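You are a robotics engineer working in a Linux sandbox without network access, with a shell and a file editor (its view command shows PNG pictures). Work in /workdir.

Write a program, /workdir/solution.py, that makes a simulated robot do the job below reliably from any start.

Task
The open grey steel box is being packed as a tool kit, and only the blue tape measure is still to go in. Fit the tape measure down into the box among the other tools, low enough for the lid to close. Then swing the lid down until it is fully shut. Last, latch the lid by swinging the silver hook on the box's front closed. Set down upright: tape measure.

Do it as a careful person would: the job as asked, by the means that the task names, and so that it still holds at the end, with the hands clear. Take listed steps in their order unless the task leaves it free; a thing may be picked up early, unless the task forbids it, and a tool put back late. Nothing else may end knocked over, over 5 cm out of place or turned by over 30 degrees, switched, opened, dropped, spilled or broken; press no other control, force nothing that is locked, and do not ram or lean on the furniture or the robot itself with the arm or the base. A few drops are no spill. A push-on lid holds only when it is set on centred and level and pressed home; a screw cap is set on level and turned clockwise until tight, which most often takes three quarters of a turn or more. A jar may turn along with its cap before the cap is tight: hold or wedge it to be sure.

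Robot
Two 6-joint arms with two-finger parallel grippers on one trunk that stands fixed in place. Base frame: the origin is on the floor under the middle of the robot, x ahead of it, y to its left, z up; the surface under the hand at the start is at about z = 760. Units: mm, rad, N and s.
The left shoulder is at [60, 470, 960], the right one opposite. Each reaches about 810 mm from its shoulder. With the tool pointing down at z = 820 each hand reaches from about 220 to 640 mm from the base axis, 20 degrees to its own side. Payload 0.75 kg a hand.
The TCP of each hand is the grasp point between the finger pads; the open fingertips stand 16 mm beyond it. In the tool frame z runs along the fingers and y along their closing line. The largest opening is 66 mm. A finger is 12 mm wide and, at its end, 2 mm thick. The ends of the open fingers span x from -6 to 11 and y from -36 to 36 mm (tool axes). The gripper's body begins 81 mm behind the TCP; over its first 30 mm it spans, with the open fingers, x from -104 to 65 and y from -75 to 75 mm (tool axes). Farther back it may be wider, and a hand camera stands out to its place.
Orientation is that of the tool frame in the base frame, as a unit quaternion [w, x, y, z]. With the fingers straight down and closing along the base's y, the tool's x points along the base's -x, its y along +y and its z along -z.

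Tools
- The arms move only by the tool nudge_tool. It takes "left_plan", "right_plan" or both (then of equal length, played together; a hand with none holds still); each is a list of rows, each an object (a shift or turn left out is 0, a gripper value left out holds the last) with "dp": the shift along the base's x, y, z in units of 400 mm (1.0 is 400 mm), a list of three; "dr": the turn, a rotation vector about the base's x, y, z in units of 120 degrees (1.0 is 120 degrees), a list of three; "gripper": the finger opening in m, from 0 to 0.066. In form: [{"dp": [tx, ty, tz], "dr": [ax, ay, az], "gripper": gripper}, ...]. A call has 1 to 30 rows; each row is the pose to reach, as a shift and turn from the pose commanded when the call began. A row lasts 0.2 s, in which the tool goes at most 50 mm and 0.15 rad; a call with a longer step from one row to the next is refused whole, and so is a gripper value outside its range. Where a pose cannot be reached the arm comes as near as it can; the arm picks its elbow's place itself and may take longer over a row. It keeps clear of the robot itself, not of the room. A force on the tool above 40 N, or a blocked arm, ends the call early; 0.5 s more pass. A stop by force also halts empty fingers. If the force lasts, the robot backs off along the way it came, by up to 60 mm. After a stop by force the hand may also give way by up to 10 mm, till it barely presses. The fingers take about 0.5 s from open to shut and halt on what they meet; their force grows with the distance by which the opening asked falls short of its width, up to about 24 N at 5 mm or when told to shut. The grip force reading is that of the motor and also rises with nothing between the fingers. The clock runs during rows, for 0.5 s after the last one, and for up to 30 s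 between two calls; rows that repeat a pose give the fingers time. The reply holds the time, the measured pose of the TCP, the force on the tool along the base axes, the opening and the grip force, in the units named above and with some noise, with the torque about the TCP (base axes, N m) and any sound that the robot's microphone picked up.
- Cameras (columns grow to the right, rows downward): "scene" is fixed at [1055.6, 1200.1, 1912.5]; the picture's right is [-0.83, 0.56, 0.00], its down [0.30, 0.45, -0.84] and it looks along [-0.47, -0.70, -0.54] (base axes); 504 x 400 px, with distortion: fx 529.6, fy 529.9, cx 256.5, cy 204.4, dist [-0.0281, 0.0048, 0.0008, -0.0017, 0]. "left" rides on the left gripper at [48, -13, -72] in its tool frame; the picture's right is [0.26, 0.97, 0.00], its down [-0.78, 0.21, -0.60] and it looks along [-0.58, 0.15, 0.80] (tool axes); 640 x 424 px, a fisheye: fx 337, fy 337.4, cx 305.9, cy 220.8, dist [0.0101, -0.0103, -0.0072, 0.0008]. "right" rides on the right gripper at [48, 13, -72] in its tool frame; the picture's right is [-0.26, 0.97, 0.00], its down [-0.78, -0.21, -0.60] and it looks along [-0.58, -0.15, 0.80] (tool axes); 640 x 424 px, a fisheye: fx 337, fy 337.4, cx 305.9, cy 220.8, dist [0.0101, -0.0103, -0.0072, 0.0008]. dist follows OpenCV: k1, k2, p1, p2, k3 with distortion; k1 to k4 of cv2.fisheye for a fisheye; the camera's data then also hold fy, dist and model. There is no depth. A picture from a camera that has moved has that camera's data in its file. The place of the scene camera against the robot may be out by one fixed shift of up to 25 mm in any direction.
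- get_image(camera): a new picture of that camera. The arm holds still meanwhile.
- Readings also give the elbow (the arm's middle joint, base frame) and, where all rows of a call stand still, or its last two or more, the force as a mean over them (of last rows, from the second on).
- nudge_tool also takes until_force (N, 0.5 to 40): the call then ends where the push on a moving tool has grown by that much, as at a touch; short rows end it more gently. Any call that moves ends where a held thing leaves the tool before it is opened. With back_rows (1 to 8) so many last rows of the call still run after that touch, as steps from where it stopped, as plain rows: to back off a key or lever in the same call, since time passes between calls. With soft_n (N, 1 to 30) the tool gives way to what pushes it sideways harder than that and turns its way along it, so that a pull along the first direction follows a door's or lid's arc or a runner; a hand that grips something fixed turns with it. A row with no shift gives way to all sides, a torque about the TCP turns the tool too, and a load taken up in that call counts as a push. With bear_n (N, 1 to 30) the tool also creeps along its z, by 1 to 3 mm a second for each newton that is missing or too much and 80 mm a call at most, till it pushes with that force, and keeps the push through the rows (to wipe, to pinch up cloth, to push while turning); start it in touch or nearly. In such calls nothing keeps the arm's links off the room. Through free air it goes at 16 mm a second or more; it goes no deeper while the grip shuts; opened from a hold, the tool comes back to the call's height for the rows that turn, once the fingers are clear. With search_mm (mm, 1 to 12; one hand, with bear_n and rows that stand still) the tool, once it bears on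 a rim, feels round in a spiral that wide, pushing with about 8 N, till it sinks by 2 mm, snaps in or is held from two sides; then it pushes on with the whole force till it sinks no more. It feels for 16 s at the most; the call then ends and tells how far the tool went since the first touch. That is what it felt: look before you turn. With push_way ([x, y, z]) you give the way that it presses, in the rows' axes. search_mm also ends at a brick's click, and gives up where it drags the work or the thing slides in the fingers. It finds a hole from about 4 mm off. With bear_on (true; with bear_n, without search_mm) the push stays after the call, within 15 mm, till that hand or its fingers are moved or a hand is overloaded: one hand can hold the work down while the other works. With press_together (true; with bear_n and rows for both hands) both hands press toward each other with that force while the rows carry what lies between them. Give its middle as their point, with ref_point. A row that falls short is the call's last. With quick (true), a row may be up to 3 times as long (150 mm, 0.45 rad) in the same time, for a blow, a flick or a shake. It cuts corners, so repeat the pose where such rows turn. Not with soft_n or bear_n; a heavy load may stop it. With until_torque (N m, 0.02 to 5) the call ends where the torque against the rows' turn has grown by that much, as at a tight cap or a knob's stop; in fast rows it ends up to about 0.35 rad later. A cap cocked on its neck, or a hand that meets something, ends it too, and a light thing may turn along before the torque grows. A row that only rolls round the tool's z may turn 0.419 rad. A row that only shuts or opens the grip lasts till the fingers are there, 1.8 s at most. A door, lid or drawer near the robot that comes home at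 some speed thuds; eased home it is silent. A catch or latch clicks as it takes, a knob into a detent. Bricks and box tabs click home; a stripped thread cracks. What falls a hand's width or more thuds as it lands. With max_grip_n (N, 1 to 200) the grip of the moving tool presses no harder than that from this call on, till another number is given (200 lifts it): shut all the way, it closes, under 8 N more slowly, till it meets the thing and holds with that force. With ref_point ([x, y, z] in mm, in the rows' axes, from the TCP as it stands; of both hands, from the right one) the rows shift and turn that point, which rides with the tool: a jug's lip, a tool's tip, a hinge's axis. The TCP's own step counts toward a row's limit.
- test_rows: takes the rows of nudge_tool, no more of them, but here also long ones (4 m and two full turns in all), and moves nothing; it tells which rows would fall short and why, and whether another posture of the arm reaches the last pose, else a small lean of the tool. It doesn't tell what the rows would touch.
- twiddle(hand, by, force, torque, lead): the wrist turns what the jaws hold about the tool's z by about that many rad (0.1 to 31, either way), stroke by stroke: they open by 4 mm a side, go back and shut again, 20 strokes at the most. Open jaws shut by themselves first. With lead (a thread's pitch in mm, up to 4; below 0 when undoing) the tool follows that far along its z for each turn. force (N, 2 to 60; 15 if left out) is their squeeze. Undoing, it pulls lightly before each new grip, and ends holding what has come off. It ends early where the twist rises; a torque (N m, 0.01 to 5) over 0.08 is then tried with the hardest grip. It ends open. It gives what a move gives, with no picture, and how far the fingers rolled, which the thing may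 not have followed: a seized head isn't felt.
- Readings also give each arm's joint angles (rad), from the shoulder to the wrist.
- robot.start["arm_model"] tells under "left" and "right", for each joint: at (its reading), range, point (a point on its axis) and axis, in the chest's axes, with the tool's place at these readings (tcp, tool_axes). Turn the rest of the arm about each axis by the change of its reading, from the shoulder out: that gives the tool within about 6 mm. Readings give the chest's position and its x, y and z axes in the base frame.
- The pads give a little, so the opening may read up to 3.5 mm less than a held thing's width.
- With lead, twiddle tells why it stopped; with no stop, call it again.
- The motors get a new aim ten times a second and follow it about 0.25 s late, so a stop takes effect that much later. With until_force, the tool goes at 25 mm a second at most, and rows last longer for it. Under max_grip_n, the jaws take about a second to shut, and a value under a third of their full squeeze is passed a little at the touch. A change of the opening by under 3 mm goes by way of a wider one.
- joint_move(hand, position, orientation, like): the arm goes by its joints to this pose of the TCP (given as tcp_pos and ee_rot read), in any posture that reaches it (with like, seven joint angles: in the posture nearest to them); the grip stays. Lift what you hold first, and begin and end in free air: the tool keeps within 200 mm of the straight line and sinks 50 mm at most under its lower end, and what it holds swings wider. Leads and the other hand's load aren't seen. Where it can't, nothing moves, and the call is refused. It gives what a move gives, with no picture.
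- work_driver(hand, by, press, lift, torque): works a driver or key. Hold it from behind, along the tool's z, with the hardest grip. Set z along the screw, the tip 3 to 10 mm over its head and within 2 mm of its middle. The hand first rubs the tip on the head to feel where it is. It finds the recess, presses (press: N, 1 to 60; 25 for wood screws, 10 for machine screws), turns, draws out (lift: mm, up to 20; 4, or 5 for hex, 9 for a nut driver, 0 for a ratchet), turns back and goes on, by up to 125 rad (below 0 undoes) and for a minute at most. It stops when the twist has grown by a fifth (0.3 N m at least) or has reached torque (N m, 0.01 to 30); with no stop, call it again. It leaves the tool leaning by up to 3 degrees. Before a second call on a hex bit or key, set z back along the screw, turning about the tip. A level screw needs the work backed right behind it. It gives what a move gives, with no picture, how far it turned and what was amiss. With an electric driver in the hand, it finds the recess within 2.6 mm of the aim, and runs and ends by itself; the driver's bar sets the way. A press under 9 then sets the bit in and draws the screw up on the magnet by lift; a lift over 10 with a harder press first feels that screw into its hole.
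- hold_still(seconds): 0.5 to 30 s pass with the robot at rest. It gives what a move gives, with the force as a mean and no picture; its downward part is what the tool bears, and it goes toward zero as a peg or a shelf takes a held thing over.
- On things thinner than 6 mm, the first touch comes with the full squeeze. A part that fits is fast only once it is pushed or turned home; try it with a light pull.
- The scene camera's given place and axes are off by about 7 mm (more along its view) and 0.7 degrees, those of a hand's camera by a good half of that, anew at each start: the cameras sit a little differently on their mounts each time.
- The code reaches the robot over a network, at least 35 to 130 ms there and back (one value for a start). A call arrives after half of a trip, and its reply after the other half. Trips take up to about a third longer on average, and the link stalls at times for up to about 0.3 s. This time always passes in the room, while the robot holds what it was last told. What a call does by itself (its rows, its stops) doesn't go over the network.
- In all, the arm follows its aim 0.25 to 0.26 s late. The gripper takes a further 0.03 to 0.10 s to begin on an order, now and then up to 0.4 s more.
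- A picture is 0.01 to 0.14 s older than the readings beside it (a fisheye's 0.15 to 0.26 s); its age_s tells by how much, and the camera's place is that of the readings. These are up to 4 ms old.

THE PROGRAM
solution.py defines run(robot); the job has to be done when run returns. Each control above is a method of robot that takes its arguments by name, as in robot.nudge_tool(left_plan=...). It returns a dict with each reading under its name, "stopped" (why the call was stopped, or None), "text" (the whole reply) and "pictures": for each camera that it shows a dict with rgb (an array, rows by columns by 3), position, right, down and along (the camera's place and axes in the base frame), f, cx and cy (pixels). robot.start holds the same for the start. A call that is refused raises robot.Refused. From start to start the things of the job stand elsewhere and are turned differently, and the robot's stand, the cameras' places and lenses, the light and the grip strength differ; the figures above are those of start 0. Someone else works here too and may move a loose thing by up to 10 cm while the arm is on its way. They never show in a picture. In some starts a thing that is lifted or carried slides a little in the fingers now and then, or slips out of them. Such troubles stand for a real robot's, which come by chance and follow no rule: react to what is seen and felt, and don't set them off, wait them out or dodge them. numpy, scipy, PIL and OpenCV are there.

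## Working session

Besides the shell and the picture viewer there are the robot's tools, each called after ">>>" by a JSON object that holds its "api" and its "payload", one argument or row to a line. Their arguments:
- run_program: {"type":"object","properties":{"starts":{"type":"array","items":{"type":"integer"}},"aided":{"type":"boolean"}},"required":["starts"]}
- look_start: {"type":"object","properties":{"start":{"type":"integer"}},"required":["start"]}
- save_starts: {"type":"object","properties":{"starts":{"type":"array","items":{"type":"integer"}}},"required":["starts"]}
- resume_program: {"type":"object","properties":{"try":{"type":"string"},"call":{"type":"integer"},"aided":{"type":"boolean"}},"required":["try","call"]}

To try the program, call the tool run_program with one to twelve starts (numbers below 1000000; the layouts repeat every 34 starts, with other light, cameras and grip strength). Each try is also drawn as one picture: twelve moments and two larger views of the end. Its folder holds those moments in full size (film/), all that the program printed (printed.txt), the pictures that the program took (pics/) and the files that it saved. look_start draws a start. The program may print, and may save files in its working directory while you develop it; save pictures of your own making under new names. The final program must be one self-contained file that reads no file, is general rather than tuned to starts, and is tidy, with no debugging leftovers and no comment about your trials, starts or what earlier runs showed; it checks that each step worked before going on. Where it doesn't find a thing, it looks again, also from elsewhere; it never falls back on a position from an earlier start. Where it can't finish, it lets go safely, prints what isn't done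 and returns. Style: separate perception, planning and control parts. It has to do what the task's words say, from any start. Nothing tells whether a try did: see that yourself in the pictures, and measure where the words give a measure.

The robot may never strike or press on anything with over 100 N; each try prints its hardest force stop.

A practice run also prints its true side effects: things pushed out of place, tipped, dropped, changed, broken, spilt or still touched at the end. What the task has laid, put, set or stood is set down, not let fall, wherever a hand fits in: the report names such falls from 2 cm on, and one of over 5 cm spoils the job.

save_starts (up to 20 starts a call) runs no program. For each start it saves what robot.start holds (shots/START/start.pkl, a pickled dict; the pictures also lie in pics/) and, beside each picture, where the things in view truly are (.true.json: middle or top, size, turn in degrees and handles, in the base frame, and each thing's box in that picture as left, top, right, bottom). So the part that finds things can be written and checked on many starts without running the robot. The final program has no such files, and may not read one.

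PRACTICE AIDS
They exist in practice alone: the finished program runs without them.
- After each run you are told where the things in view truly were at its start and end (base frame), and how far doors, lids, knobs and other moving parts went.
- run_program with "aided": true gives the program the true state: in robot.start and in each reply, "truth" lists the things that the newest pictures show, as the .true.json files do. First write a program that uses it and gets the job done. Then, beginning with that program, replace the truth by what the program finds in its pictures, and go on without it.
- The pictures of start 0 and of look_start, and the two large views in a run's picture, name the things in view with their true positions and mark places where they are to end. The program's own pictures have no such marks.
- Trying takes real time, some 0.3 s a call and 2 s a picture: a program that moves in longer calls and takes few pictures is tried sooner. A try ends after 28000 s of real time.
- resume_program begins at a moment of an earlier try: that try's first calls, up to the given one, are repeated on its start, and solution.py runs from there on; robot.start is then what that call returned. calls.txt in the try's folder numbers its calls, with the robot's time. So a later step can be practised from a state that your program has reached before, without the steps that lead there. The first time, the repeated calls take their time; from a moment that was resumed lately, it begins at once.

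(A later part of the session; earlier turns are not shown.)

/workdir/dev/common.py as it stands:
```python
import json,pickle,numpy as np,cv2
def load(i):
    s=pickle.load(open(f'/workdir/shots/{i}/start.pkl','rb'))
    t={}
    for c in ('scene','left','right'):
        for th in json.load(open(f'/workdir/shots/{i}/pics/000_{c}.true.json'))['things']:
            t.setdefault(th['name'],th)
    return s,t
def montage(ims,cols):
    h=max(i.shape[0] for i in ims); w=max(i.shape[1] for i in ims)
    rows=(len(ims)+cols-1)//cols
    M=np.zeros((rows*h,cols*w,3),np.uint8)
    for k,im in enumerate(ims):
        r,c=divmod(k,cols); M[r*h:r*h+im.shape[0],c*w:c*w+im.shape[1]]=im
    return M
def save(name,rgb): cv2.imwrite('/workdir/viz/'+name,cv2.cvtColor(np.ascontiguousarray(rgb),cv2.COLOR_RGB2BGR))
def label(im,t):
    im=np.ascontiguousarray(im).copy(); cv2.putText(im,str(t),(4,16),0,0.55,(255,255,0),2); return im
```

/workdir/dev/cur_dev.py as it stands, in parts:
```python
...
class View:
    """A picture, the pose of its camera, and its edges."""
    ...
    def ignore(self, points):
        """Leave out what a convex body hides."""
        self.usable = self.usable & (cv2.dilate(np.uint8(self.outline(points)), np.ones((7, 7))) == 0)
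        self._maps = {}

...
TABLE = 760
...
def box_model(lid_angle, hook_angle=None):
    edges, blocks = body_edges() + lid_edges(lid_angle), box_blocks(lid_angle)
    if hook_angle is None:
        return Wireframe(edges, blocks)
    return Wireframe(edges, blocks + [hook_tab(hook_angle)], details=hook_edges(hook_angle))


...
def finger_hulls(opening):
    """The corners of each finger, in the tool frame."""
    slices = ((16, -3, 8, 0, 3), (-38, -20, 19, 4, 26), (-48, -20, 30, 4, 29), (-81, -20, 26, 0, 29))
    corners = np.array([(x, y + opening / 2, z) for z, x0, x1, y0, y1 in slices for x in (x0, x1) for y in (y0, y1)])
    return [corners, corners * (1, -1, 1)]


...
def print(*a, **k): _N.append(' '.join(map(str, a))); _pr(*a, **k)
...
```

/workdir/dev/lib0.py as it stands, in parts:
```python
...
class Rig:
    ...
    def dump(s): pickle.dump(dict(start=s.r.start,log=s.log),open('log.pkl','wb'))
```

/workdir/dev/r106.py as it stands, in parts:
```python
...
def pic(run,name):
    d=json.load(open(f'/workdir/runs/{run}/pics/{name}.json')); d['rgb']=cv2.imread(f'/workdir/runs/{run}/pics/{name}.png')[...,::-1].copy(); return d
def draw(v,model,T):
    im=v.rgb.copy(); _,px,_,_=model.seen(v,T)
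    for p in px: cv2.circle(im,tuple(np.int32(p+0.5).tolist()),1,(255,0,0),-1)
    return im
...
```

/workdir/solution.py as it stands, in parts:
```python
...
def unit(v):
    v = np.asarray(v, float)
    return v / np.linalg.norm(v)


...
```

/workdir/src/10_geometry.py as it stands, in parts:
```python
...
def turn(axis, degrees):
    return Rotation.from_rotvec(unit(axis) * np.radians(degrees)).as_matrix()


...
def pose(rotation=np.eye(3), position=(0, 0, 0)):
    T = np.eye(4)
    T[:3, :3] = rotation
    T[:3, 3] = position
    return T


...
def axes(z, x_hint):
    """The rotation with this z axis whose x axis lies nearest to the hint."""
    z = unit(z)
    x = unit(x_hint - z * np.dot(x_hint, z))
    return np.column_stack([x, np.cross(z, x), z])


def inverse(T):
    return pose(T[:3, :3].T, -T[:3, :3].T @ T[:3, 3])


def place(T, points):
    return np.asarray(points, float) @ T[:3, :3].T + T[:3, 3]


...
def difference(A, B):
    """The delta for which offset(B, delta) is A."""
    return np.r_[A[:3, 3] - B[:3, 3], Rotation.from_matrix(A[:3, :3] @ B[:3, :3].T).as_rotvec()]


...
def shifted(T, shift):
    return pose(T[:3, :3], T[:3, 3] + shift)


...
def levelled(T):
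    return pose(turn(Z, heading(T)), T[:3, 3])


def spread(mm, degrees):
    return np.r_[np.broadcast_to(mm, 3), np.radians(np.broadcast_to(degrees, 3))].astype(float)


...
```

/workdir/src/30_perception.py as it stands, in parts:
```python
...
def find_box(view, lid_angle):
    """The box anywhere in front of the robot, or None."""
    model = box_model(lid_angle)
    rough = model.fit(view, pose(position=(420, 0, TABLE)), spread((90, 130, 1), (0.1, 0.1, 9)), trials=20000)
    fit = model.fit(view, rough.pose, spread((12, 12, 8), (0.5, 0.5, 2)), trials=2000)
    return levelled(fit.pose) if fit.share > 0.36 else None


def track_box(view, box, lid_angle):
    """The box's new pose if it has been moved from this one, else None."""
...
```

```bash
cd /workdir && cat src/20_vision.py; python3 - <<'EOF'
import cv2,numpy as np
d='/workdir/runs/039_start129/pics/'
a=[cv2.resize(cv2.imread(d+n+'.png'),(640,424)) for n in ('001_scene','005_left','007_scene','008_left')]
cv2.imwrite('/workdir/viz/a.png',np.vstack([np.hstack(a[:2]),np.hstack(a[2:])]))
EOF
```

```text
# ----------------------------------------------------------------------------
# Perception, tools: pictures, and wire models fitted to their edges
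# ----------------------------------------------------------------------------

class View:
    """A picture, the pose of its camera, and its edges."""

    DIRECTIONS = 12

    def __init__(self, picture, camera=None):
        self.rgb = picture["rgb"]
        self.height, self.width = self.rgb.shape[:2]
        self.camera = self.given_camera(picture) if camera is None else camera
        self.fisheye = picture["model"] == "fisheye"
        self.focal = np.array([picture["f"], picture["fy"]])
        self.centre = np.array([picture["cx"], picture["cy"]])
        self.distortion = np.array(picture["dist"], float)
        self.usable = np.ones((self.height, self.width), bool)
        self.log = cv2.GaussianBlur(np.log(self.rgb.astype(np.float32) + 25), (0, 0), 0.8)
        self.gx = cv2.Sobel(self.log, cv2.CV_32F, 1, 0, scale=1 / 8)
        self.gy = cv2.Sobel(self.log, cv2.CV_32F, 0, 1, scale=1 / 8)
        self._maps = {}

    @staticmethod
    def given_camera(picture):
        return pose(axes(picture["along"], picture["right"]), picture["position"])

    def project(self, points):
        """Pixels of base-frame points."""
        p = place(inverse(self.camera), points)
        d = self.distortion
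        if self.fisheye:
            r = np.hypot(p[..., 0], p[..., 1]) + 1e-9
            t = np.arctan2(r, p[..., 2])
            xy = p[..., :2] * (t * np.polyval([*d[::-1], 1], t * t) / r)[..., None]
        else:
            x, y = p[..., 0] / p[..., 2], p[..., 1] / p[..., 2]
            r2 = np.minimum(x * x + y * y, 2)
            k = np.polyval([d[4], d[1], d[0], 1], r2) + 2 * (d[2] * y + d[3] * x)
            xy = np.stack([x * k + d[3] * r2, y * k + d[2] * r2], -1)
        return xy * self.focal + self.centre

    def sample(self, image, pixels):
        """Values of an image at pixels; zero outside it."""
        column, row = np.moveaxis(np.floor(pixels + 0.5).astype(int), -1, 0)
        inside = (column >= 0) & (column < self.width) & (row >= 0) & (row < self.height)
        return image[row * inside, column * inside] * inside

    def outline(self, points):
        """The mask of a convex body with these corners."""
        chords = np.linspace(points[:, None], points[None], 9).reshape(-1, 3)
        pixels = self.project(chords[place(inverse(self.camera), chords)[:, 2] > 0])
        if len(pixels) < 3:
            return np.zeros(self.usable.shape, bool)
        hull = cv2.convexHull(np.int32(np.clip(pixels, -5000, 5000)))
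        return cv2.fillConvexPoly(np.zeros(self.usable.shape, np.uint8), hull, 1) > 0

    def ignore(self, points):
        """Leave out what a convex body hides."""
        self.usable = self.usable & (cv2.dilate(np.uint8(self.outline(points)), np.ones((7, 7))) == 0)
        self._maps = {}

    @staticmethod
    def _across(gx, gy, nx, ny):
        """How much more the picture changes along a normal than square to it."""
        along = np.sqrt(((gx * nx + gy * ny) ** 2).mean(-1))
        square = np.sqrt(((gy * nx - gx * ny) ** 2).mean(-1))
        return np.maximum(along - square, 0)

    def edge_maps(self, blur):
        """For each direction of the normal: how much edge there is within `blur` pixels."""
        if blur not in self._maps:
            disc = cv2.getStructuringElement(cv2.MORPH_ELLIPSE, (2 * blur + 1,) * 2)
            maps = []
            for angle in np.arange(self.DIRECTIONS) * np.pi / self.DIRECTIONS:
                c, s = np.float32(np.cos(angle)), np.float32(np.sin(angle))
                dx, dy = round(3 * float(s)), round(3 * float(c))
                line = cv2.line(np.zeros((7, 7), np.float32), (3 + dx, 3 - dy), (3 - dx, 3 + dy), 1)
                edge = self._across(self.gx, self.gy, c, s) ** 2
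                edge = cv2.filter2D(edge / (edge + 0.02 ** 2), -1, line / line.sum())
                edge = cv2.GaussianBlur(cv2.dilate(edge, disc), (0, 0), 0.6 * blur)
                maps.append(np.pad((edge - 0.7 * cv2.blur(edge, (41, 41))) * self.usable, 1))
            self._maps[blur] = np.array(maps, np.float32)
        return self._maps[blur]

    def nearest_edges(self, pixels, normals, polarity, reach):
        """How far along each normal the best edge within reach lies, and how clear it is."""
        steps = np.arange(-reach - 1, reach + 1.01, 0.5)
        gx = gy = 0
        for aside in (-1.5, 0, 1.5):
            start = pixels + aside * normals[:, ::-1] * (-1, 1)
            line = np.float32(start[:, None] + steps[:, None] * normals[:, None])
            gx = gx + cv2.remap(self.gx, line, None, cv2.INTER_LINEAR) / 3
            gy = gy + cv2.remap(self.gy, line, None, cv2.INTER_LINEAR) / 3
        nx, ny = normals[:, 0, None, None], normals[:, 1, None, None]
        edge = self._across(gx, gy, nx, ny) * ((gx * nx + gy * ny).sum(-1) * polarity[:, None] >= 0)
        inner = edge[:, 1:-1]
        clear = (inner >= edge[:, :-2]) * (inner > edge[:, 2:]) * inner ** 2 / (inner ** 2 + 0.012 ** 2)
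        best = (clear * np.exp(-0.5 * (steps[1:-1] / (0.6 * reach)) ** 2)).argmax(1)
        rows = np.arange(len(pixels))
        a, b, c = (edge[rows, best + k] for k in range(3))
        fine = 0.25 * np.clip((a - c) / np.minimum(a - 2 * b + c, -1e-9), -1, 1)
        return steps[best + 1] + fine, clear[rows, best]


class Block(NamedTuple):
    """A cuboid: its frame and its least and greatest corner in that frame."""
    frame: np.ndarray
    low: tuple
    high: tuple

    def distance(self, points):
        p = place(inverse(self.frame), points)
        outside = np.maximum(self.low - p, p - self.high)
        return np.linalg.norm(np.maximum(outside, 0), axis=-1) + np.minimum(outside.max(-1), 0)

    def hides(self, points, eye):
        start = place(inverse(self.frame), points)
        way = place(inverse(self.frame), eye) - start
        way[np.abs(way) < 1e-9] = 1e-9
        a, b = (np.add(self.low, 0.15) - start) / way, (np.add(self.high, -0.15) - start) / way
        enter, leave = np.minimum(a, b).max(1), np.maximum(a, b).min(1)
        return (leave > enter) & (leave > 1e-3) & (enter < 1)


class Edge(NamedTuple):
    """A straight edge; if given, its brighter side and the sides from which it does and doesn't show."""
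    a: tuple
    b: tuple
    bright: tuple = (0, 0, 0)
    facing: tuple = (0, 0, 0)
    averted: tuple = (0, 0, 0)

    def moved(self, T):
        return Edge(*place(T, self[:2]), *(np.array(self[2:]) @ T[:3, :3].T))


class Fit(NamedTuple):
    pose: np.ndarray
    matched: float
    share: float


class Wireframe:
    """Points along a thing's edges, and the blocks that may hide them."""

    def __init__(self, edges, blocks=(), spacing=8, details=()):
        samples = []
        for k, (a, b, *sides) in enumerate(np.array([*edges, *details], float)):
            count = max(1, int(np.linalg.norm(b - a) / (spacing if k < len(edges) else 2)))
            samples += [(a + (b - a) * (n + 0.5) / count, unit(b - a), *sides) for n in range(count)]
        self.points, self.tangents, self.bright, self.facing, self.averted = np.array(samples).transpose(1, 0, 2)
        self.blocks = blocks

    def _facing_camera(self, view, T):
        camera = inverse(T) @ view.camera
        sight = self.points - camera[:3, 3]
        sight /= np.linalg.norm(sight, axis=1)[:, None]
        seen = ((sight * self.facing).sum(1) <= 0) & ((sight * self.averted).sum(1) >= 0)
        seen &= (sight @ camera[:3, 2] > 0.3) & (np.abs((sight * self.tangents).sum(1)) < 0.96)
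        for block in self.blocks:
            seen &= ~block.hides(self.points, camera[:3, 3])
        return np.flatnonzero(seen)

    def seen(self, view, T):
        """The points that show at this pose: places, pixels, edge normals and polarities."""
        index = self._facing_camera(view, T)
        index = index[view.sample(view.usable, view.project(place(T, self.points[index])))]
        points = place(T, self.points[index])
        pixels = view.project(points)
        along, bright = (view.project(points + way[index] @ T[:3, :3].T) - pixels
                         for way in (self.tangents, self.bright))
        normals = along[:, ::-1] * (-1, 1) / np.linalg.norm(along, axis=1)[:, None]
        return points, pixels, normals, np.sign((bright * normals).sum(1))

    def rate(self, view, guess, pivot, deltas, blur, most=160):
        """How well the edges match for each shift and turn (about the pivot) of a guess."""
        index = self._facing_camera(view, guess)
        pixels = view.project(place(guess, self.points[index]))
        size = np.array([view.width, view.height])
        index = index[(np.abs(pixels - size / 2) < size / 2 + 30).all(1)]
        thin = len(index) // most + 1
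        index = index[::thin]
        ends = place(guess, [self.points[index], self.points[index] + self.tangents[index]]) - pivot
        rates = []
        for part in np.array_split(deltas, len(deltas) // 1000 + 1):
            turns = Rotation.from_rotvec(part[:, 3:]).as_matrix().transpose(0, 2, 1)
            a, b = (view.project(end @ turns + (pivot + part[:, None, :3])) for end in ends)
            angle = np.arctan2(b[..., 0] - a[..., 0], a[..., 1] - b[..., 1])
            direction = np.round(angle / np.pi * view.DIRECTIONS).astype(int) % view.DIRECTIONS
            cell = np.clip(a + 1.5, 0, size + 1).astype(int)
            rates.append(view.edge_maps(blur)[direction, cell[..., 1], cell[..., 0]].sum(1))
        return thin * np.concatenate(rates)

    def refine(self, view, guess, pivot, delta, doubt):
        """Pull a pose onto the nearest edges by robust least squares."""
        anchor = pose(position=pivot)
        for reach in (6, 4, 3, 2, 2, 1.5):
            T = offset(anchor, delta) @ inverse(anchor) @ guess
            points, pixels, normals, polarity = self.seen(view, T)
            if len(points) < 10:
                return -np.inf, Fit(guess, 0, 0)
            gaps, clear = view.nearest_edges(pixels, normals, polarity, reach)
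            slope = np.stack([((view.project(points + axis) - pixels) * normals).sum(1) for axis in (X, Y, Z)], 1)
            J = np.c_[slope, np.cross(points - pivot - delta[:3], slope)]
            step = np.zeros(6)
            for _ in range(4):
                weight = 0.1 * clear / (1 + ((gaps - J @ step) / (0.35 * reach)) ** 2)
                step = np.linalg.solve(J.T @ (J * weight[:, None]) + np.diag(doubt ** -2),
                                       J.T @ (weight * gaps) - delta / doubt ** 2)
            delta = difference(offset(offset(anchor, delta), step), anchor)
        matched = float((clear * np.exp(-0.5 * ((gaps - J @ step) / 0.9) ** 2)).sum())
        T = offset(anchor, delta) @ inverse(anchor) @ guess
        return matched - 0.5 * ((delta / doubt) ** 2).sum(), Fit(T, matched, matched / len(points))

    def fit(self, view, guess, doubt, pivot=None, trials=5000):
        """The pose that matches the picture best, about `doubt` from the guess at the pivot."""
        pivot = guess[:3, 3] if pivot is None else pivot
        random = np.random.default_rng(0)

        def merit(deltas, blur):
            return self.rate(view, guess, pivot, deltas, blur) - 0.5 * ((deltas / doubt) ** 2).sum(1)

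        deltas = 1.1 * doubt * random.normal(size=(trials, 6))
        deltas = deltas[np.argsort(-merit(deltas, 4))[:30]]
        scale = (5000 / trials) ** 0.5
        for blur, width in ((4, 0.35), (4, 0.2), (2, 0.12), (2, 0.06)):
            near = deltas[:, None] + scale * width * doubt * random.normal(size=(len(deltas), 60, 6))
            near[:, 0] = deltas
            merits = merit(near.reshape(-1, 6), blur).reshape(len(deltas), -1)
            deltas = near[np.arange(len(deltas)), merits.argmax(1)]
        results = [self.refine(view, guess, pivot, delta, doubt) for delta in deltas[np.argsort(-merits.max(1))[:6]]]
        return max(results, key=lambda result: result[0])[1]
```

View /workdir/viz/a.png

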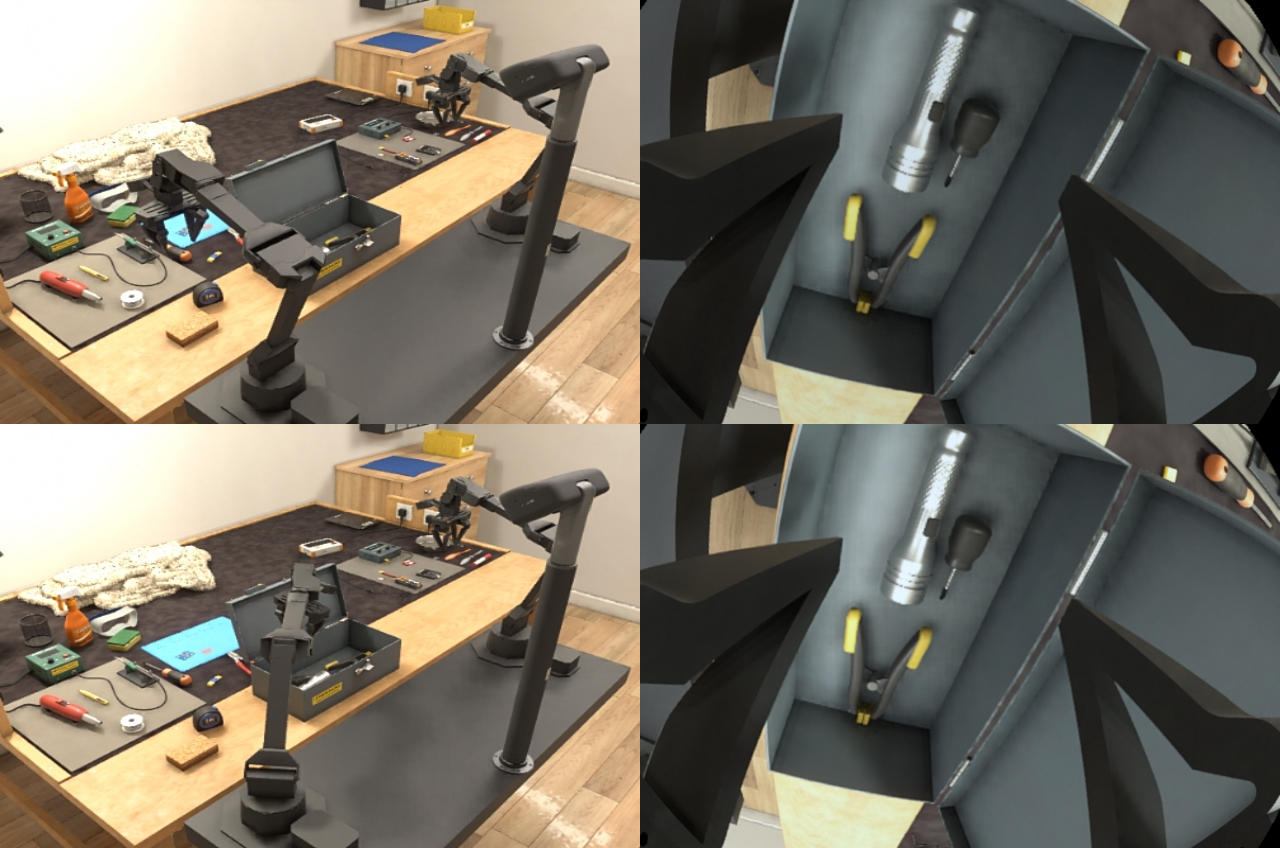

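```bash
cd /workdir && cat > dev/r129.py <<'EOF'
import sys; sys.path.insert(0,'/workdir/dev')
from r106 import *
run='039_start129'; ims=[]
v=View(pic(run,'001_scene'))
model=box_model(105)
rough = model.fit(v, pose(position=(420, 0, TABLE)), spread((90, 130, 1), (0.1, 0.1, 9)), trials=20000)
def s(T): return np.round(T[:3,3]), round(np.degrees(np.arctan2(T[1,0],T[0,0])),1)
print('rough',s(rough.pose),rough.share,rough.matched)
fit = model.fit(v, rough.pose, spread((12, 12, 8), (0.5, 0.5, 2)), trials=2000)
print('fit',s(fit.pose),fit.share,fit.matched)
ims.append(cv2.resize(draw(v,model,fit.pose),(640,508)))
true=pose(turn(Z,-2),(395,-68,760))
f2=model.fit(v, true, spread((12, 12, 8), (0.5, 0.5, 2)), trials=2000)
print('true',s(f2.pose),f2.share,f2.matched)
ims.append(cv2.resize(draw(v,model,f2.pose),(640,508)))
for n in ('004_scene','007_scene'):
    w=View(pic(run,n)); m=track_box(w,levelled(fit.pose),105); print(n,None if m is None else s(m))
    g=model.fit(w, true, spread((12, 12, 8), (0.5, 0.5, 2)), trials=2000); print('  true',s(g.pose),g.share)
for n in ('005_left','008_left'):
    w=View(pic(run,n))
    R=axes((-0.58,0.15,0.80),(0.26,0.97,0)); tool=w.camera@inverse(pose(R,(48,-13,-72)))
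    for hull in finger_hulls(66): w.ignore(place(tool,hull))
    for b in (true,levelled(fit.pose)):
        f=model.fit(w,b,spread(15,3.5),tool[:3,3],20000)
        print(n,round(f.share,2),round(f.matched),np.round(difference(b@inverse(f.pose)@tool,tool)*[1,1,1,57.3,57.3,57.3],1), np.round(tool[:3,3]))
save('a.png',montage(ims,2))
EOF
python3 dev/r129.py
```

```text
rough (array([ 450., -116.,  760.]), np.float64(0.6)) 0.425742503822073 313.3464828130457
fit (array([ 449., -114.,  762.]), np.float64(0.5)) 0.42559603332540513 313.23868052749816
true (array([429., -83., 782.]), np.float64(-0.8)) 0.4241945558431827 311.7829985447393
004_scene None
  true (array([424., -75., 790.]), np.float64(-1.0)) 0.5291002044743731
007_scene None
  true (array([424., -75., 790.]), np.float64(-1.0)) 0.5318041790435741
005_left 0.74 190 [-0.5 -8.1 -9.7  2.5 -3.3  2.8] [ 392.   49. 1001.]
005_left 0.35 135 [16.7  3.5 24.2  2.7 -6.5  5.6] [ 392.   49. 1001.]
008_left 0.77 203 [ -3.4 -10.6  -7.4   2.8  -3.6   3.3] [ 392.   51. 1018.]
008_left 0.4 149 [35.4 -3.9 11.2  0.7 -4.3  4.6] [ 392.   51. 1018.]
```

View /workdir/viz/a.png

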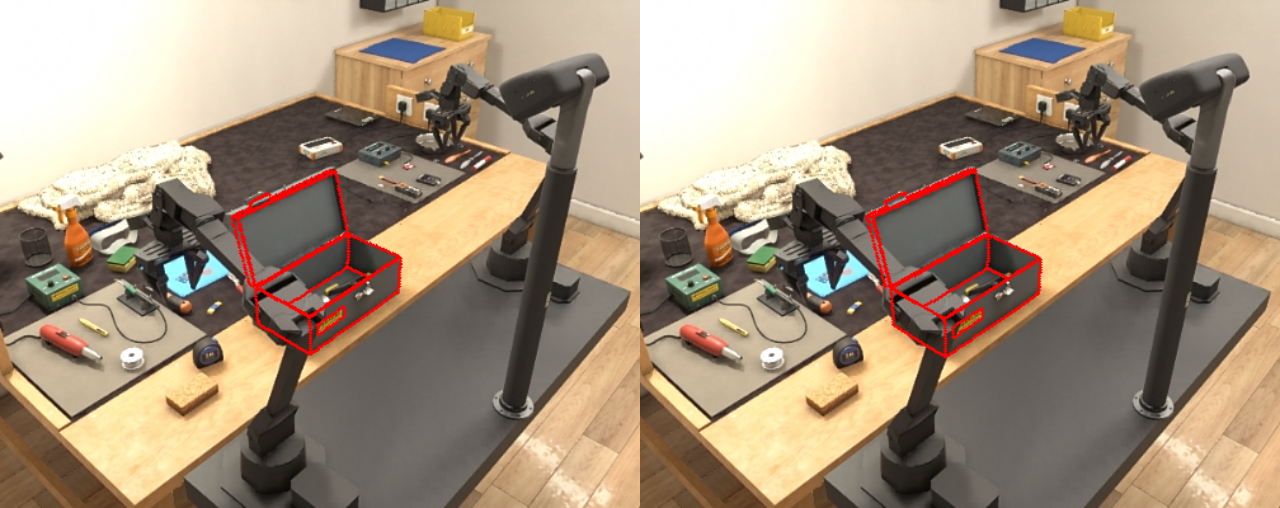

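```bash
cd /workdir && ls shots | wc -l && ls shots | tr '\n' ' ' && ls shots/1 shots/1/pics && head -c 900 shots/1/pics/*scene.true.json; nproc
```

```text
34
0 1 10 11 12 13 14 15 16 17 18 19 2 20 21 22 23 24 25 26 27 28 29 3 30 31 32 33 4 5 6 7 8 9 shots/1:
pics
start.pkl

shots/1/pics:
000_left.json
000_left.png
000_left.true.json
000_right.json
000_right.png
000_right.true.json
000_scene.json
000_scene.png
000_scene.true.json
{"time_s": 0.0, "things": [{"name": "tape measure", "centre": [386.0, 187.0, 793.0], "size": [72.0, 32.0, 67.0], "yaw": 1.0, "tilt": 1, "foot_top_z": [760.0, 827.0], "box": [299, 140, 334, 164]}, {"name": "safe box", "top": [351.0, -73.0, 764.0], "size": [374.0, 184.0], "yaw": -93.0}, {"name": "battery box lid", "centre": [499.0, -80.0, 980.0], "handles": [[529.0, 12.0, 1085.0]], "moves": "turns", "axis": [0.05, 1.0, 0.0], "pivot": [453.0, -79.0, 884.0], "now": 105.0, "shut_open": [0.0, 105.0], "box": [363, 145, 445, 394]}, {"name": "battery box hook", "centre": [241.0, -93.0, 857.0], "handles": [[232.0, -101.0, 856.0]], "moves": "turns", "axis": [1.0, -0.05, 0.0], "pivot": [246.0, -67.0, 855.0], "now": 70.0, "shut_open": [0.0, 70.0], "box": [250, 267, 261, 298]}, {"name": "sanding block", "centre": [350.0, 310.0, 775.0], "size": [110.0, 62.0, 30.0], "yaw": -90.0, "tilt": 0, "foot_top_z"2
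```

>>> {"api": "save_starts", "payload": {
  "starts": [1001,1002,1003,1004,1005,1006,1007,1008,1009,1010,1011,1012,1013,1014,1015,1016,1017,1018,1019,1020]
}}

```text
shots/1001: start.pkl, pics/000_scene.true.json, pics/000_right.true.json, pics/000_left.true.json
shots/1002: start.pkl, pics/000_scene.true.json, pics/000_right.true.json, pics/000_left.true.json
shots/1003: start.pkl, pics/000_scene.true.json, pics/000_right.true.json, pics/000_left.true.json
shots/1004: start.pkl, pics/000_scene.true.json, pics/000_right.true.json, pics/000_left.true.json
shots/1005: start.pkl, pics/000_scene.true.json, pics/000_right.true.json, pics/000_left.true.json
shots/1006: start.pkl, pics/000_scene.true.json, pics/000_right.true.json, pics/000_left.true.json
shots/1007: start.pkl, pics/000_scene.true.json, pics/000_right.true.json, pics/000_left.true.json
shots/1008: start.pkl, pics/000_scene.true.json, pics/000_right.true.json, pics/000_left.true.json
shots/1009: start.pkl, pics/000_scene.true.json, pics/000_right.true.json, pics/000_left.true.json
shots/1010: start.pkl, pics/000_scene.true.json, pics/000_right.true.json, pics/000_left.true.json
shots/1011: start.pkl, pics/000_scene.true.json, pics/000_right.true.json, pics/000_left.true.json
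shots/1012: start.pkl, pics/000_scene.true.json, pics/000_right.true.json, pics/000_left.true.json
shots/1013: start.pkl, pics/000_scene.true.json, pics/000_right.true.json, pics/000_left.true.json
shots/1014: start.pkl, pics/000_scene.true.json, pics/000_right.true.json, pics/000_left.true.json
shots/1015: start.pkl, pics/000_scene.true.json, pics/000_right.true.json, pics/000_left.true.json
shots/1016: start.pkl, pics/000_scene.true.json, pics/000_right.true.json, pics/000_left.true.json
shots/1017: start.pkl, pics/000_scene.true.json, pics/000_right.true.json, pics/000_left.true.json
shots/1018: start.pkl, pics/000_scene.true.json, pics/000_right.true.json, pics/000_left.true.json
shots/1019: start.pkl, pics/000_scene.true.json, pics/000_right.true.json, pics/000_left.true.json
shots/1020: start.pkl, pics/000_scene.true.json, pics/000_right.true.json, pics/000_left.true.json
```

>>> {"api": "save_starts", "payload": {
  "starts": [1021,1022,1023,1024,1025,1026,1027,1028,1029,1030,1031,1032,1033,1034,1035,1036,1037,1038,1039,1040]
}}

```text
shots/1021: start.pkl, pics/000_scene.true.json, pics/000_right.true.json, pics/000_left.true.json
shots/1022: start.pkl, pics/000_scene.true.json, pics/000_right.true.json, pics/000_left.true.json
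shots/1023: start.pkl, pics/000_scene.true.json, pics/000_right.true.json, pics/000_left.true.json
shots/1024: start.pkl, pics/000_scene.true.json, pics/000_right.true.json, pics/000_left.true.json
shots/1025: start.pkl, pics/000_scene.true.json, pics/000_right.true.json, pics/000_left.true.json
shots/1026: start.pkl, pics/000_scene.true.json, pics/000_right.true.json, pics/000_left.true.json
shots/1027: start.pkl, pics/000_scene.true.json, pics/000_right.true.json, pics/000_left.true.json
shots/1028: start.pkl, pics/000_scene.true.json, pics/000_right.true.json, pics/000_left.true.json
shots/1029: start.pkl, pics/000_scene.true.json, pics/000_right.true.json, pics/000_left.true.json
shots/1030: start.pkl, pics/000_scene.true.json, pics/000_right.true.json, pics/000_left.true.json
shots/1031: start.pkl, pics/000_scene.true.json, pics/000_right.true.json, pics/000_left.true.json
shots/1032: start.pkl, pics/000_scene.true.json, pics/000_right.true.json, pics/000_left.true.json
shots/1033: start.pkl, pics/000_scene.true.json, pics/000_right.true.json, pics/000_left.true.json
shots/1034: start.pkl, pics/000_scene.true.json, pics/000_right.true.json, pics/000_left.true.json
shots/1035: start.pkl, pics/000_scene.true.json, pics/000_right.true.json, pics/000_left.true.json
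shots/1036: start.pkl, pics/000_scene.true.json, pics/000_right.true.json, pics/000_left.true.json
shots/1037: start.pkl, pics/000_scene.true.json, pics/000_right.true.json, pics/000_left.true.json
shots/1038: start.pkl, pics/000_scene.true.json, pics/000_right.true.json, pics/000_left.true.json
shots/1039: start.pkl, pics/000_scene.true.json, pics/000_right.true.json, pics/000_left.true.json
shots/1040: start.pkl, pics/000_scene.true.json, pics/000_right.true.json, pics/000_left.true.json
```

>>> {"api": "save_starts", "payload": {
  "starts": [1041,1042,1043,1044,1045,1046,1047,1048,1049,1050,1051,1052,1053,1054,1055,1056,1057,1058,1059,1060]
}}

```text
shots/1041: start.pkl, pics/000_scene.true.json, pics/000_right.true.json, pics/000_left.true.json
shots/1042: start.pkl, pics/000_scene.true.json, pics/000_right.true.json, pics/000_left.true.json
shots/1043: start.pkl, pics/000_scene.true.json, pics/000_right.true.json, pics/000_left.true.json
shots/1044: start.pkl, pics/000_scene.true.json, pics/000_right.true.json, pics/000_left.true.json
shots/1045: start.pkl, pics/000_scene.true.json, pics/000_right.true.json, pics/000_left.true.json
shots/1046: start.pkl, pics/000_scene.true.json, pics/000_right.true.json, pics/000_left.true.json
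shots/1047: start.pkl, pics/000_scene.true.json, pics/000_right.true.json, pics/000_left.true.json
shots/1048: start.pkl, pics/000_scene.true.json, pics/000_right.true.json, pics/000_left.true.json
shots/1049: start.pkl, pics/000_scene.true.json, pics/000_right.true.json, pics/000_left.true.json
shots/1050: start.pkl, pics/000_scene.true.json, pics/000_right.true.json, pics/000_left.true.json
shots/1051: start.pkl, pics/000_scene.true.json, pics/000_right.true.json, pics/000_left.true.json
shots/1052: start.pkl, pics/000_scene.true.json, pics/000_right.true.json, pics/000_left.true.json
shots/1053: start.pkl, pics/000_scene.true.json, pics/000_right.true.json, pics/000_left.true.json
shots/1054: start.pkl, pics/000_scene.true.json, pics/000_right.true.json, pics/000_left.true.json
shots/1055: start.pkl, pics/000_scene.true.json, pics/000_right.true.json, pics/000_left.true.json
shots/1056: start.pkl, pics/000_scene.true.json, pics/000_right.true.json, pics/000_left.true.json
shots/1057: start.pkl, pics/000_scene.true.json, pics/000_right.true.json, pics/000_left.true.json
shots/1058: start.pkl, pics/000_scene.true.json, pics/000_right.true.json, pics/000_left.true.json
shots/1059: start.pkl, pics/000_scene.true.json, pics/000_right.true.json, pics/000_left.true.json
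shots/1060: start.pkl, pics/000_scene.true.json, pics/000_right.true.json, pics/000_left.true.json
```

```bash
cd /workdir && cat > dev/t50.py <<'EOF'
import sys,glob,json,pickle; sys.path.insert(0,'/workdir'); sys.path.insert(0,'/workdir/dev')
from solution import *
from multiprocessing import Pool
cv2.setNumThreads(1)
def one(k):
    st=pickle.load(open(f'/workdir/shots/{k}/start.pkl','rb'))
    th={}
    for c in ('left','right','scene'):
        th.update({t['name']:t for t in json.load(open(f'/workdir/shots/{k}/pics/000_{c}.true.json'))['things']})
    v=View(st['pictures']['scene']); model=box_model(105)
    rough = model.fit(v, pose(position=(420, 0, TABLE)), spread((90, 130, 1), (0.1, 0.1, 9)), trials=20000)
    fit = model.fit(v, rough.pose, spread((12, 12, 8), (0.5, 0.5, 2)), trials=2000)
    b=levelled(fit.pose); t=th.get('safe box')
    if t is None: return k,None
    e=b[:2,3]-t['top'][:2]; yaw=np.degrees(np.arctan2(b[1,0],b[0,0]))-(t['yaw']+90)
    sight=unit(b[:3,3]-v.camera[:3,3])
    return k,(round(fit.share,2),np.round(e).tolist(),round(float(np.linalg.norm(e))),round(float(yaw),1),np.round(sight,2).tolist(),round(np.linalg.norm(b[:3,3]-v.camera[:3,3])))
if __name__=='__main__':
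    ks=sorted(int(p.split('/')[-1]) for p in glob.glob('/workdir/shots/*'))
    R=Pool(2).map(one,ks)
    pickle.dump(R,open('/workdir/dev/t50.pkl','wb'))
    ok=[r for r in R if r[1]]
    print('no truth',[r[0] for r in R if not r[1]])
    print(np.percentile([r[1][2] for r in ok],[50,75,90,95,100]))
    for r in sorted(ok,key=lambda r:-r[1][2])[:14]: print(r)
    print('low share'); 
    for r in sorted(ok,key=lambda r:r[1][0])[:8]: print(r)
    print('yaw',np.percentile([abs(r[1][3]) for r in ok],[50,90,100]))
EOF
OMP_NUM_THREADS=1 OPENBLAS_NUM_THREADS=1 python3 dev/t50.py
```

```text
no truth []
[15.   21.75 28.   30.35 36.  ]
(1016, (0.53, [1.0, 36.0], 36, 0.1, [0.05, 0.45, -0.89], 1443))
(0, (0.69, [-31.0, 9.0], 32, -0.1, [-0.37, -0.67, -0.65], 1788))
(2, (0.58, [15.0, 27.0], 31, -0.2, [-0.11, 0.49, -0.86], 1483))
(1036, (0.6, [4.0, 30.0], 31, -0.7, [-0.15, -0.7, -0.7], 1026))
(1051, (0.47, [29.0, 9.0], 31, -0.5, [0.44, 0.46, -0.77], 1107))
(9, (0.56, [24.0, 17.0], 30, 0.1, [0.4, 0.47, -0.79], 1503))
(1052, (0.67, [22.0, 21.0], 30, 0.5, [0.52, -0.36, -0.77], 1155))
(26, (0.7, [1.0, 29.0], 29, -0.0, [0.42, -0.56, -0.71], 1173))
(1046, (0.78, [-29.0, 1.0], 29, -0.8, [-0.47, -0.29, -0.83], 1102))
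(5, (0.73, [14.0, -24.0], 28, -0.2, [0.35, -0.51, -0.79], 1216))
(1034, (0.63, [28.0, 3.0], 28, 0.1, [-0.1, 0.35, -0.93], 1047))
(1031, (0.65, [-10.0, 24.0], 26, 0.1, [0.02, 0.49, -0.87], 1116))
(32, (0.41, [13.0, -20.0], 24, -0.4, [0.3, -0.63, -0.72], 1119))
(1002, (0.46, [-3.0, 24.0], 24, 0.1, [0.28, 0.6, -0.75], 1127))
low share
(32, (0.41, [13.0, -20.0], 24, -0.4, [0.3, -0.63, -0.72], 1119))
(1002, (0.46, [-3.0, 24.0], 24, 0.1, [0.28, 0.6, -0.75], 1127))
(1010, (0.46, [-13.0, 9.0], 15, 1.4, [0.45, 0.4, -0.8], 1076))
(1051, (0.47, [29.0, 9.0], 31, -0.5, [0.44, 0.46, -0.77], 1107))
(29, (0.49, [3.0, -12.0], 12, 0.9, [0.51, 0.45, -0.73], 1433))
(1015, (0.5, [-9.0, 7.0], 11, -0.1, [0.49, 0.41, -0.77], 1451))
(1055, (0.5, [10.0, -13.0], 16, 0.5, [0.34, -0.65, -0.69], 1178))
(1001, (0.51, [-11.0, 14.0], 18, 0.2, [0.48, 0.48, -0.73], 1097))
yaw [0.3  0.77 1.4 ]
```

```bash
cd /workdir && sed -n 1,200p src/10_geometry.py | grep -n -A8 -E "def (apart|spread|levelled|lattice|offset|difference)" ; cat > dev/t51.py <<'EOF'
import sys,glob,time; sys.path.insert(0,'/workdir/dev')
from r106 import *
from multiprocessing import Pool
cv2.setNumThreads(1)
def load(run):
    w=View(pic(run,'005_left'))
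    R=axes((-0.58,0.15,0.80),(0.26,0.97,0)); tool=w.camera@inverse(pose(R,(48,-13,-72)))
    for hull in finger_hulls(66): w.ignore(place(tool,hull))
    b=find_box(View(pic(run,'001_scene')),105)
    if run.endswith('129'): b=pose(turn(Z,-2),(395,-68,760))
    f=box_model(105).fit(w,b,spread(15,3.5),tool[:3,3],20000)
    b=shifted(b,(tool[:3,3]-place(b,(inverse(f.pose)@tool)[:3,3]))*(1,1,0))
    return w,tool,b,f
def one(run):
    w,tool,b,f=load(run); m=box_model(105); rng=np.random.default_rng(int(run[-3:])); out=[]
    for r in (45,70,100):
        a=rng.uniform(0,6.28); g=shifted(b,r*np.array([np.cos(a),np.sin(a),0]))
        row=[]
        for doubt,n in ((spread(15,3.5),20000),(spread((35,35,12),3.5),20000),(spread((50,50,12),3.5),40000)):
            t=time.process_time(); h=m.fit(w,g,doubt,tool[:3,3],n)
            good=np.linalg.norm((inverse(h.pose)@tool-inverse(f.pose)@tool)[:3,3])<4
            row.append((good,(not good) and h.share>0.42 and h.matched>35,time.process_time()-t,h.share if not good else 0))
        out.append(row)
    return f.share,out
if __name__=='__main__':
    runs=[p.split('/')[-1] for p in sorted(glob.glob('/workdir/runs/03[89]_start*'))]
    R=Pool(2).map(one,runs)
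    print('true share',np.round(sorted(r[0] for r in R),2))
    A=np.array([r[1] for r in R],float)
    print('good\n',A[...,0].mean(0).round(2),'\nfalse accept\n',A[...,1].mean(0).round(2),'\ntime',A[...,2].mean((0,1)),'\nmax wrong share\n',A[...,3].max(0).round(2))
EOF
OMP_NUM_THREADS=1 OPENBLAS_NUM_THREADS=1 python3 dev/t51.py
```

```text
76:def offset(T, delta):
77-    """T shifted by delta[:3] and turned about its origin by delta[3:], in its parent's axes."""
78-    return pose(Rotation.from_rotvec(delta[3:]).as_matrix() @ T[:3, :3], T[:3, 3] + delta[:3])
79-
80-
81:def difference(A, B):
82-    """The delta for which offset(B, delta) is A."""
83-    return np.r_[A[:3, 3] - B[:3, 3], Rotation.from_matrix(A[:3, :3] @ B[:3, :3].T).as_rotvec()]
84-
85-
86:def apart(A, B, lever=80):
87-    """How far two poses lie apart, with turns counted at this distance."""
88-    return float(np.linalg.norm(difference(A, B) * (1, 1, 1, lever, lever, lever)))
89-
90-
91-def shifted(T, shift):
92-    return pose(T[:3, :3], T[:3, 3] + shift)
93-
94-
--
100:def levelled(T):
101-    return pose(turn(Z, heading(T)), T[:3, 3])
102-
103-
104:def spread(mm, degrees):
105-    return np.r_[np.broadcast_to(mm, 3), np.radians(np.broadcast_to(degrees, 3))].astype(float)
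106-
107-
108-class Kinematics:
109-    """One arm's chain of six joints, from the robot's own arm model."""
110-
111-    def __init__(self, model, chest):
112-        self.used = [k for k, (low, high) in enumerate(model["range"]) if high > low]
true share [0.65 0.66 0.66 0.67 0.68 0.68 0.69 0.69 0.7  0.7  0.72 0.72 0.72 0.72
 0.73 0.74 0.74 0.74 0.74 0.74 0.75 0.75 0.75 0.75]
good
 [[0.67 0.92 0.83]
 [0.12 0.88 0.75]
 [0.   0.79 0.88]] 
false accept
 [[0.33 0.08 0.17]
 [0.83 0.12 0.25]
 [0.21 0.21 0.12]] 
time [1.47290333 1.48058507 2.36186013] 
max wrong share
 [[0.75 0.76 0.76]
 [0.64 0.76 0.76]
 [0.49 0.75 0.76]]
```

```bash
cd /workdir && cat > dev/t52.py <<'EOF'
from t51 import *
def one(run):
    w,tool,b,f=load(run); m=box_model(105); rng=np.random.default_rng(int(run[-3:])); out=[]
    f=m.fit(w,b,spread(15,3.5),tool[:3,3],20000)
    def err(h): return np.linalg.norm((inverse(h.pose)@tool-inverse(f.pose)@tool)[:3,3])
    for r in (0,25,45,70,100,130):
        a=rng.uniform(0,6.28); g=shifted(b,r*np.array([np.cos(a),np.sin(a),0]))
        h0=m.fit(w,g,spread(15,3.5),tool[:3,3],20000)
        h1=m.fit(w,g,spread((40,40,12),3.5),tool[:3,3],20000)
        g2=shifted(g,(tool[:3,3]-place(g,(inverse(h1.pose)@tool)[:3,3]))*(1,1,0))
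        h2=m.fit(w,g2,spread(15,3.5),tool[:3,3],20000)
        out.append([(err(h),h.share) for h in (h0,h1,h2)])
    return out
if __name__=='__main__':
    runs=[p.split('/')[-1] for p in sorted(glob.glob('/workdir/runs/03[89]_start*'))]
    A=np.array(Pool(2).map(one,runs))
    for i,r in enumerate((0,25,45,70,100,130)):
        for j,n in enumerate(('narrow','wide','wide+narrow')):
            e,s=A[:,i,j].T; bad=e>4
            print(r,n,'median',np.median(e).round(1),'bad',[(int(x),float(round(y,2))) for x,y in zip(e[bad],s[bad])][:9],bad.sum())
EOF
OMP_NUM_THREADS=1 OPENBLAS_NUM_THREADS=1 python3 dev/t52.py
```

```text
0 narrow median 0.0 bad [] 0
0 wide median 0.2 bad [(4, 0.69), (4, 0.68)] 2
0 wide+narrow median 0.0 bad [(4, 0.69), (6, 0.65), (5, 0.66)] 3
25 narrow median 0.4 bad [(7, 0.64), (6, 0.65), (4, 0.74), (4, 0.72), (4, 0.75), (4, 0.68)] 6
25 wide median 0.2 bad [(4, 0.74), (4, 0.69), (5, 0.66), (4, 0.68)] 4
25 wide+narrow median 0.0 bad [(4, 0.69), (6, 0.65), (5, 0.66)] 3
45 narrow median 0.6 bad [(8, 0.64), (4, 0.68), (4, 0.75), (6, 0.65)] 4
45 wide median 0.1 bad [(4, 0.69), (6, 0.65), (4, 0.68)] 3
45 wide+narrow median 0.0 bad [(4, 0.69), (5, 0.73), (5, 0.65)] 3
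70 narrow median 20.8 bad [(11, 0.65), (37, 0.49), (26, 0.39), (26, 0.41), (34, 0.53), (7, 0.56), (25, 0.41), (4, 0.75), (33, 0.54)] 22
70 wide median 0.3 bad [(4, 0.69), (4, 0.72), (5, 0.66), (4, 0.68)] 4
70 wide+narrow median 0.1 bad [(4, 0.69), (6, 0.65), (5, 0.73), (5, 0.66), (4, 0.7)] 5
100 narrow median 67.3 bad [(84, 0.4), (119, 0.3), (63, 0.37), (51, 0.49), (67, 0.43), (71, 0.31), (73, 0.36), (68, 0.34), (53, 0.4)] 24
100 wide median 1.0 bad [(4, 0.69), (8, 0.65), (4, 0.72), (4, 0.68)] 4
100 wide+narrow median 0.1 bad [(4, 0.69), (6, 0.65), (5, 0.73), (5, 0.66)] 4
130 narrow median 114.7 bad [(121, 0.26), (102, 0.25), (96, 0.24), (93, 0.38), (93, 0.26), (86, 0.3), (116, 0.3), (126, 0.35), (95, 0.38)] 24
130 wide median 4.8 bad [(4, 0.66), (8, 0.62), (7, 0.64), (5, 0.64), (7, 0.58), (5, 0.65), (7, 0.55), (4, 0.73), (16, 0.63)] 14
130 wide+narrow median 0.1 bad [(4, 0.69), (5, 0.73), (52, 0.39), (5, 0.66)] 4
```

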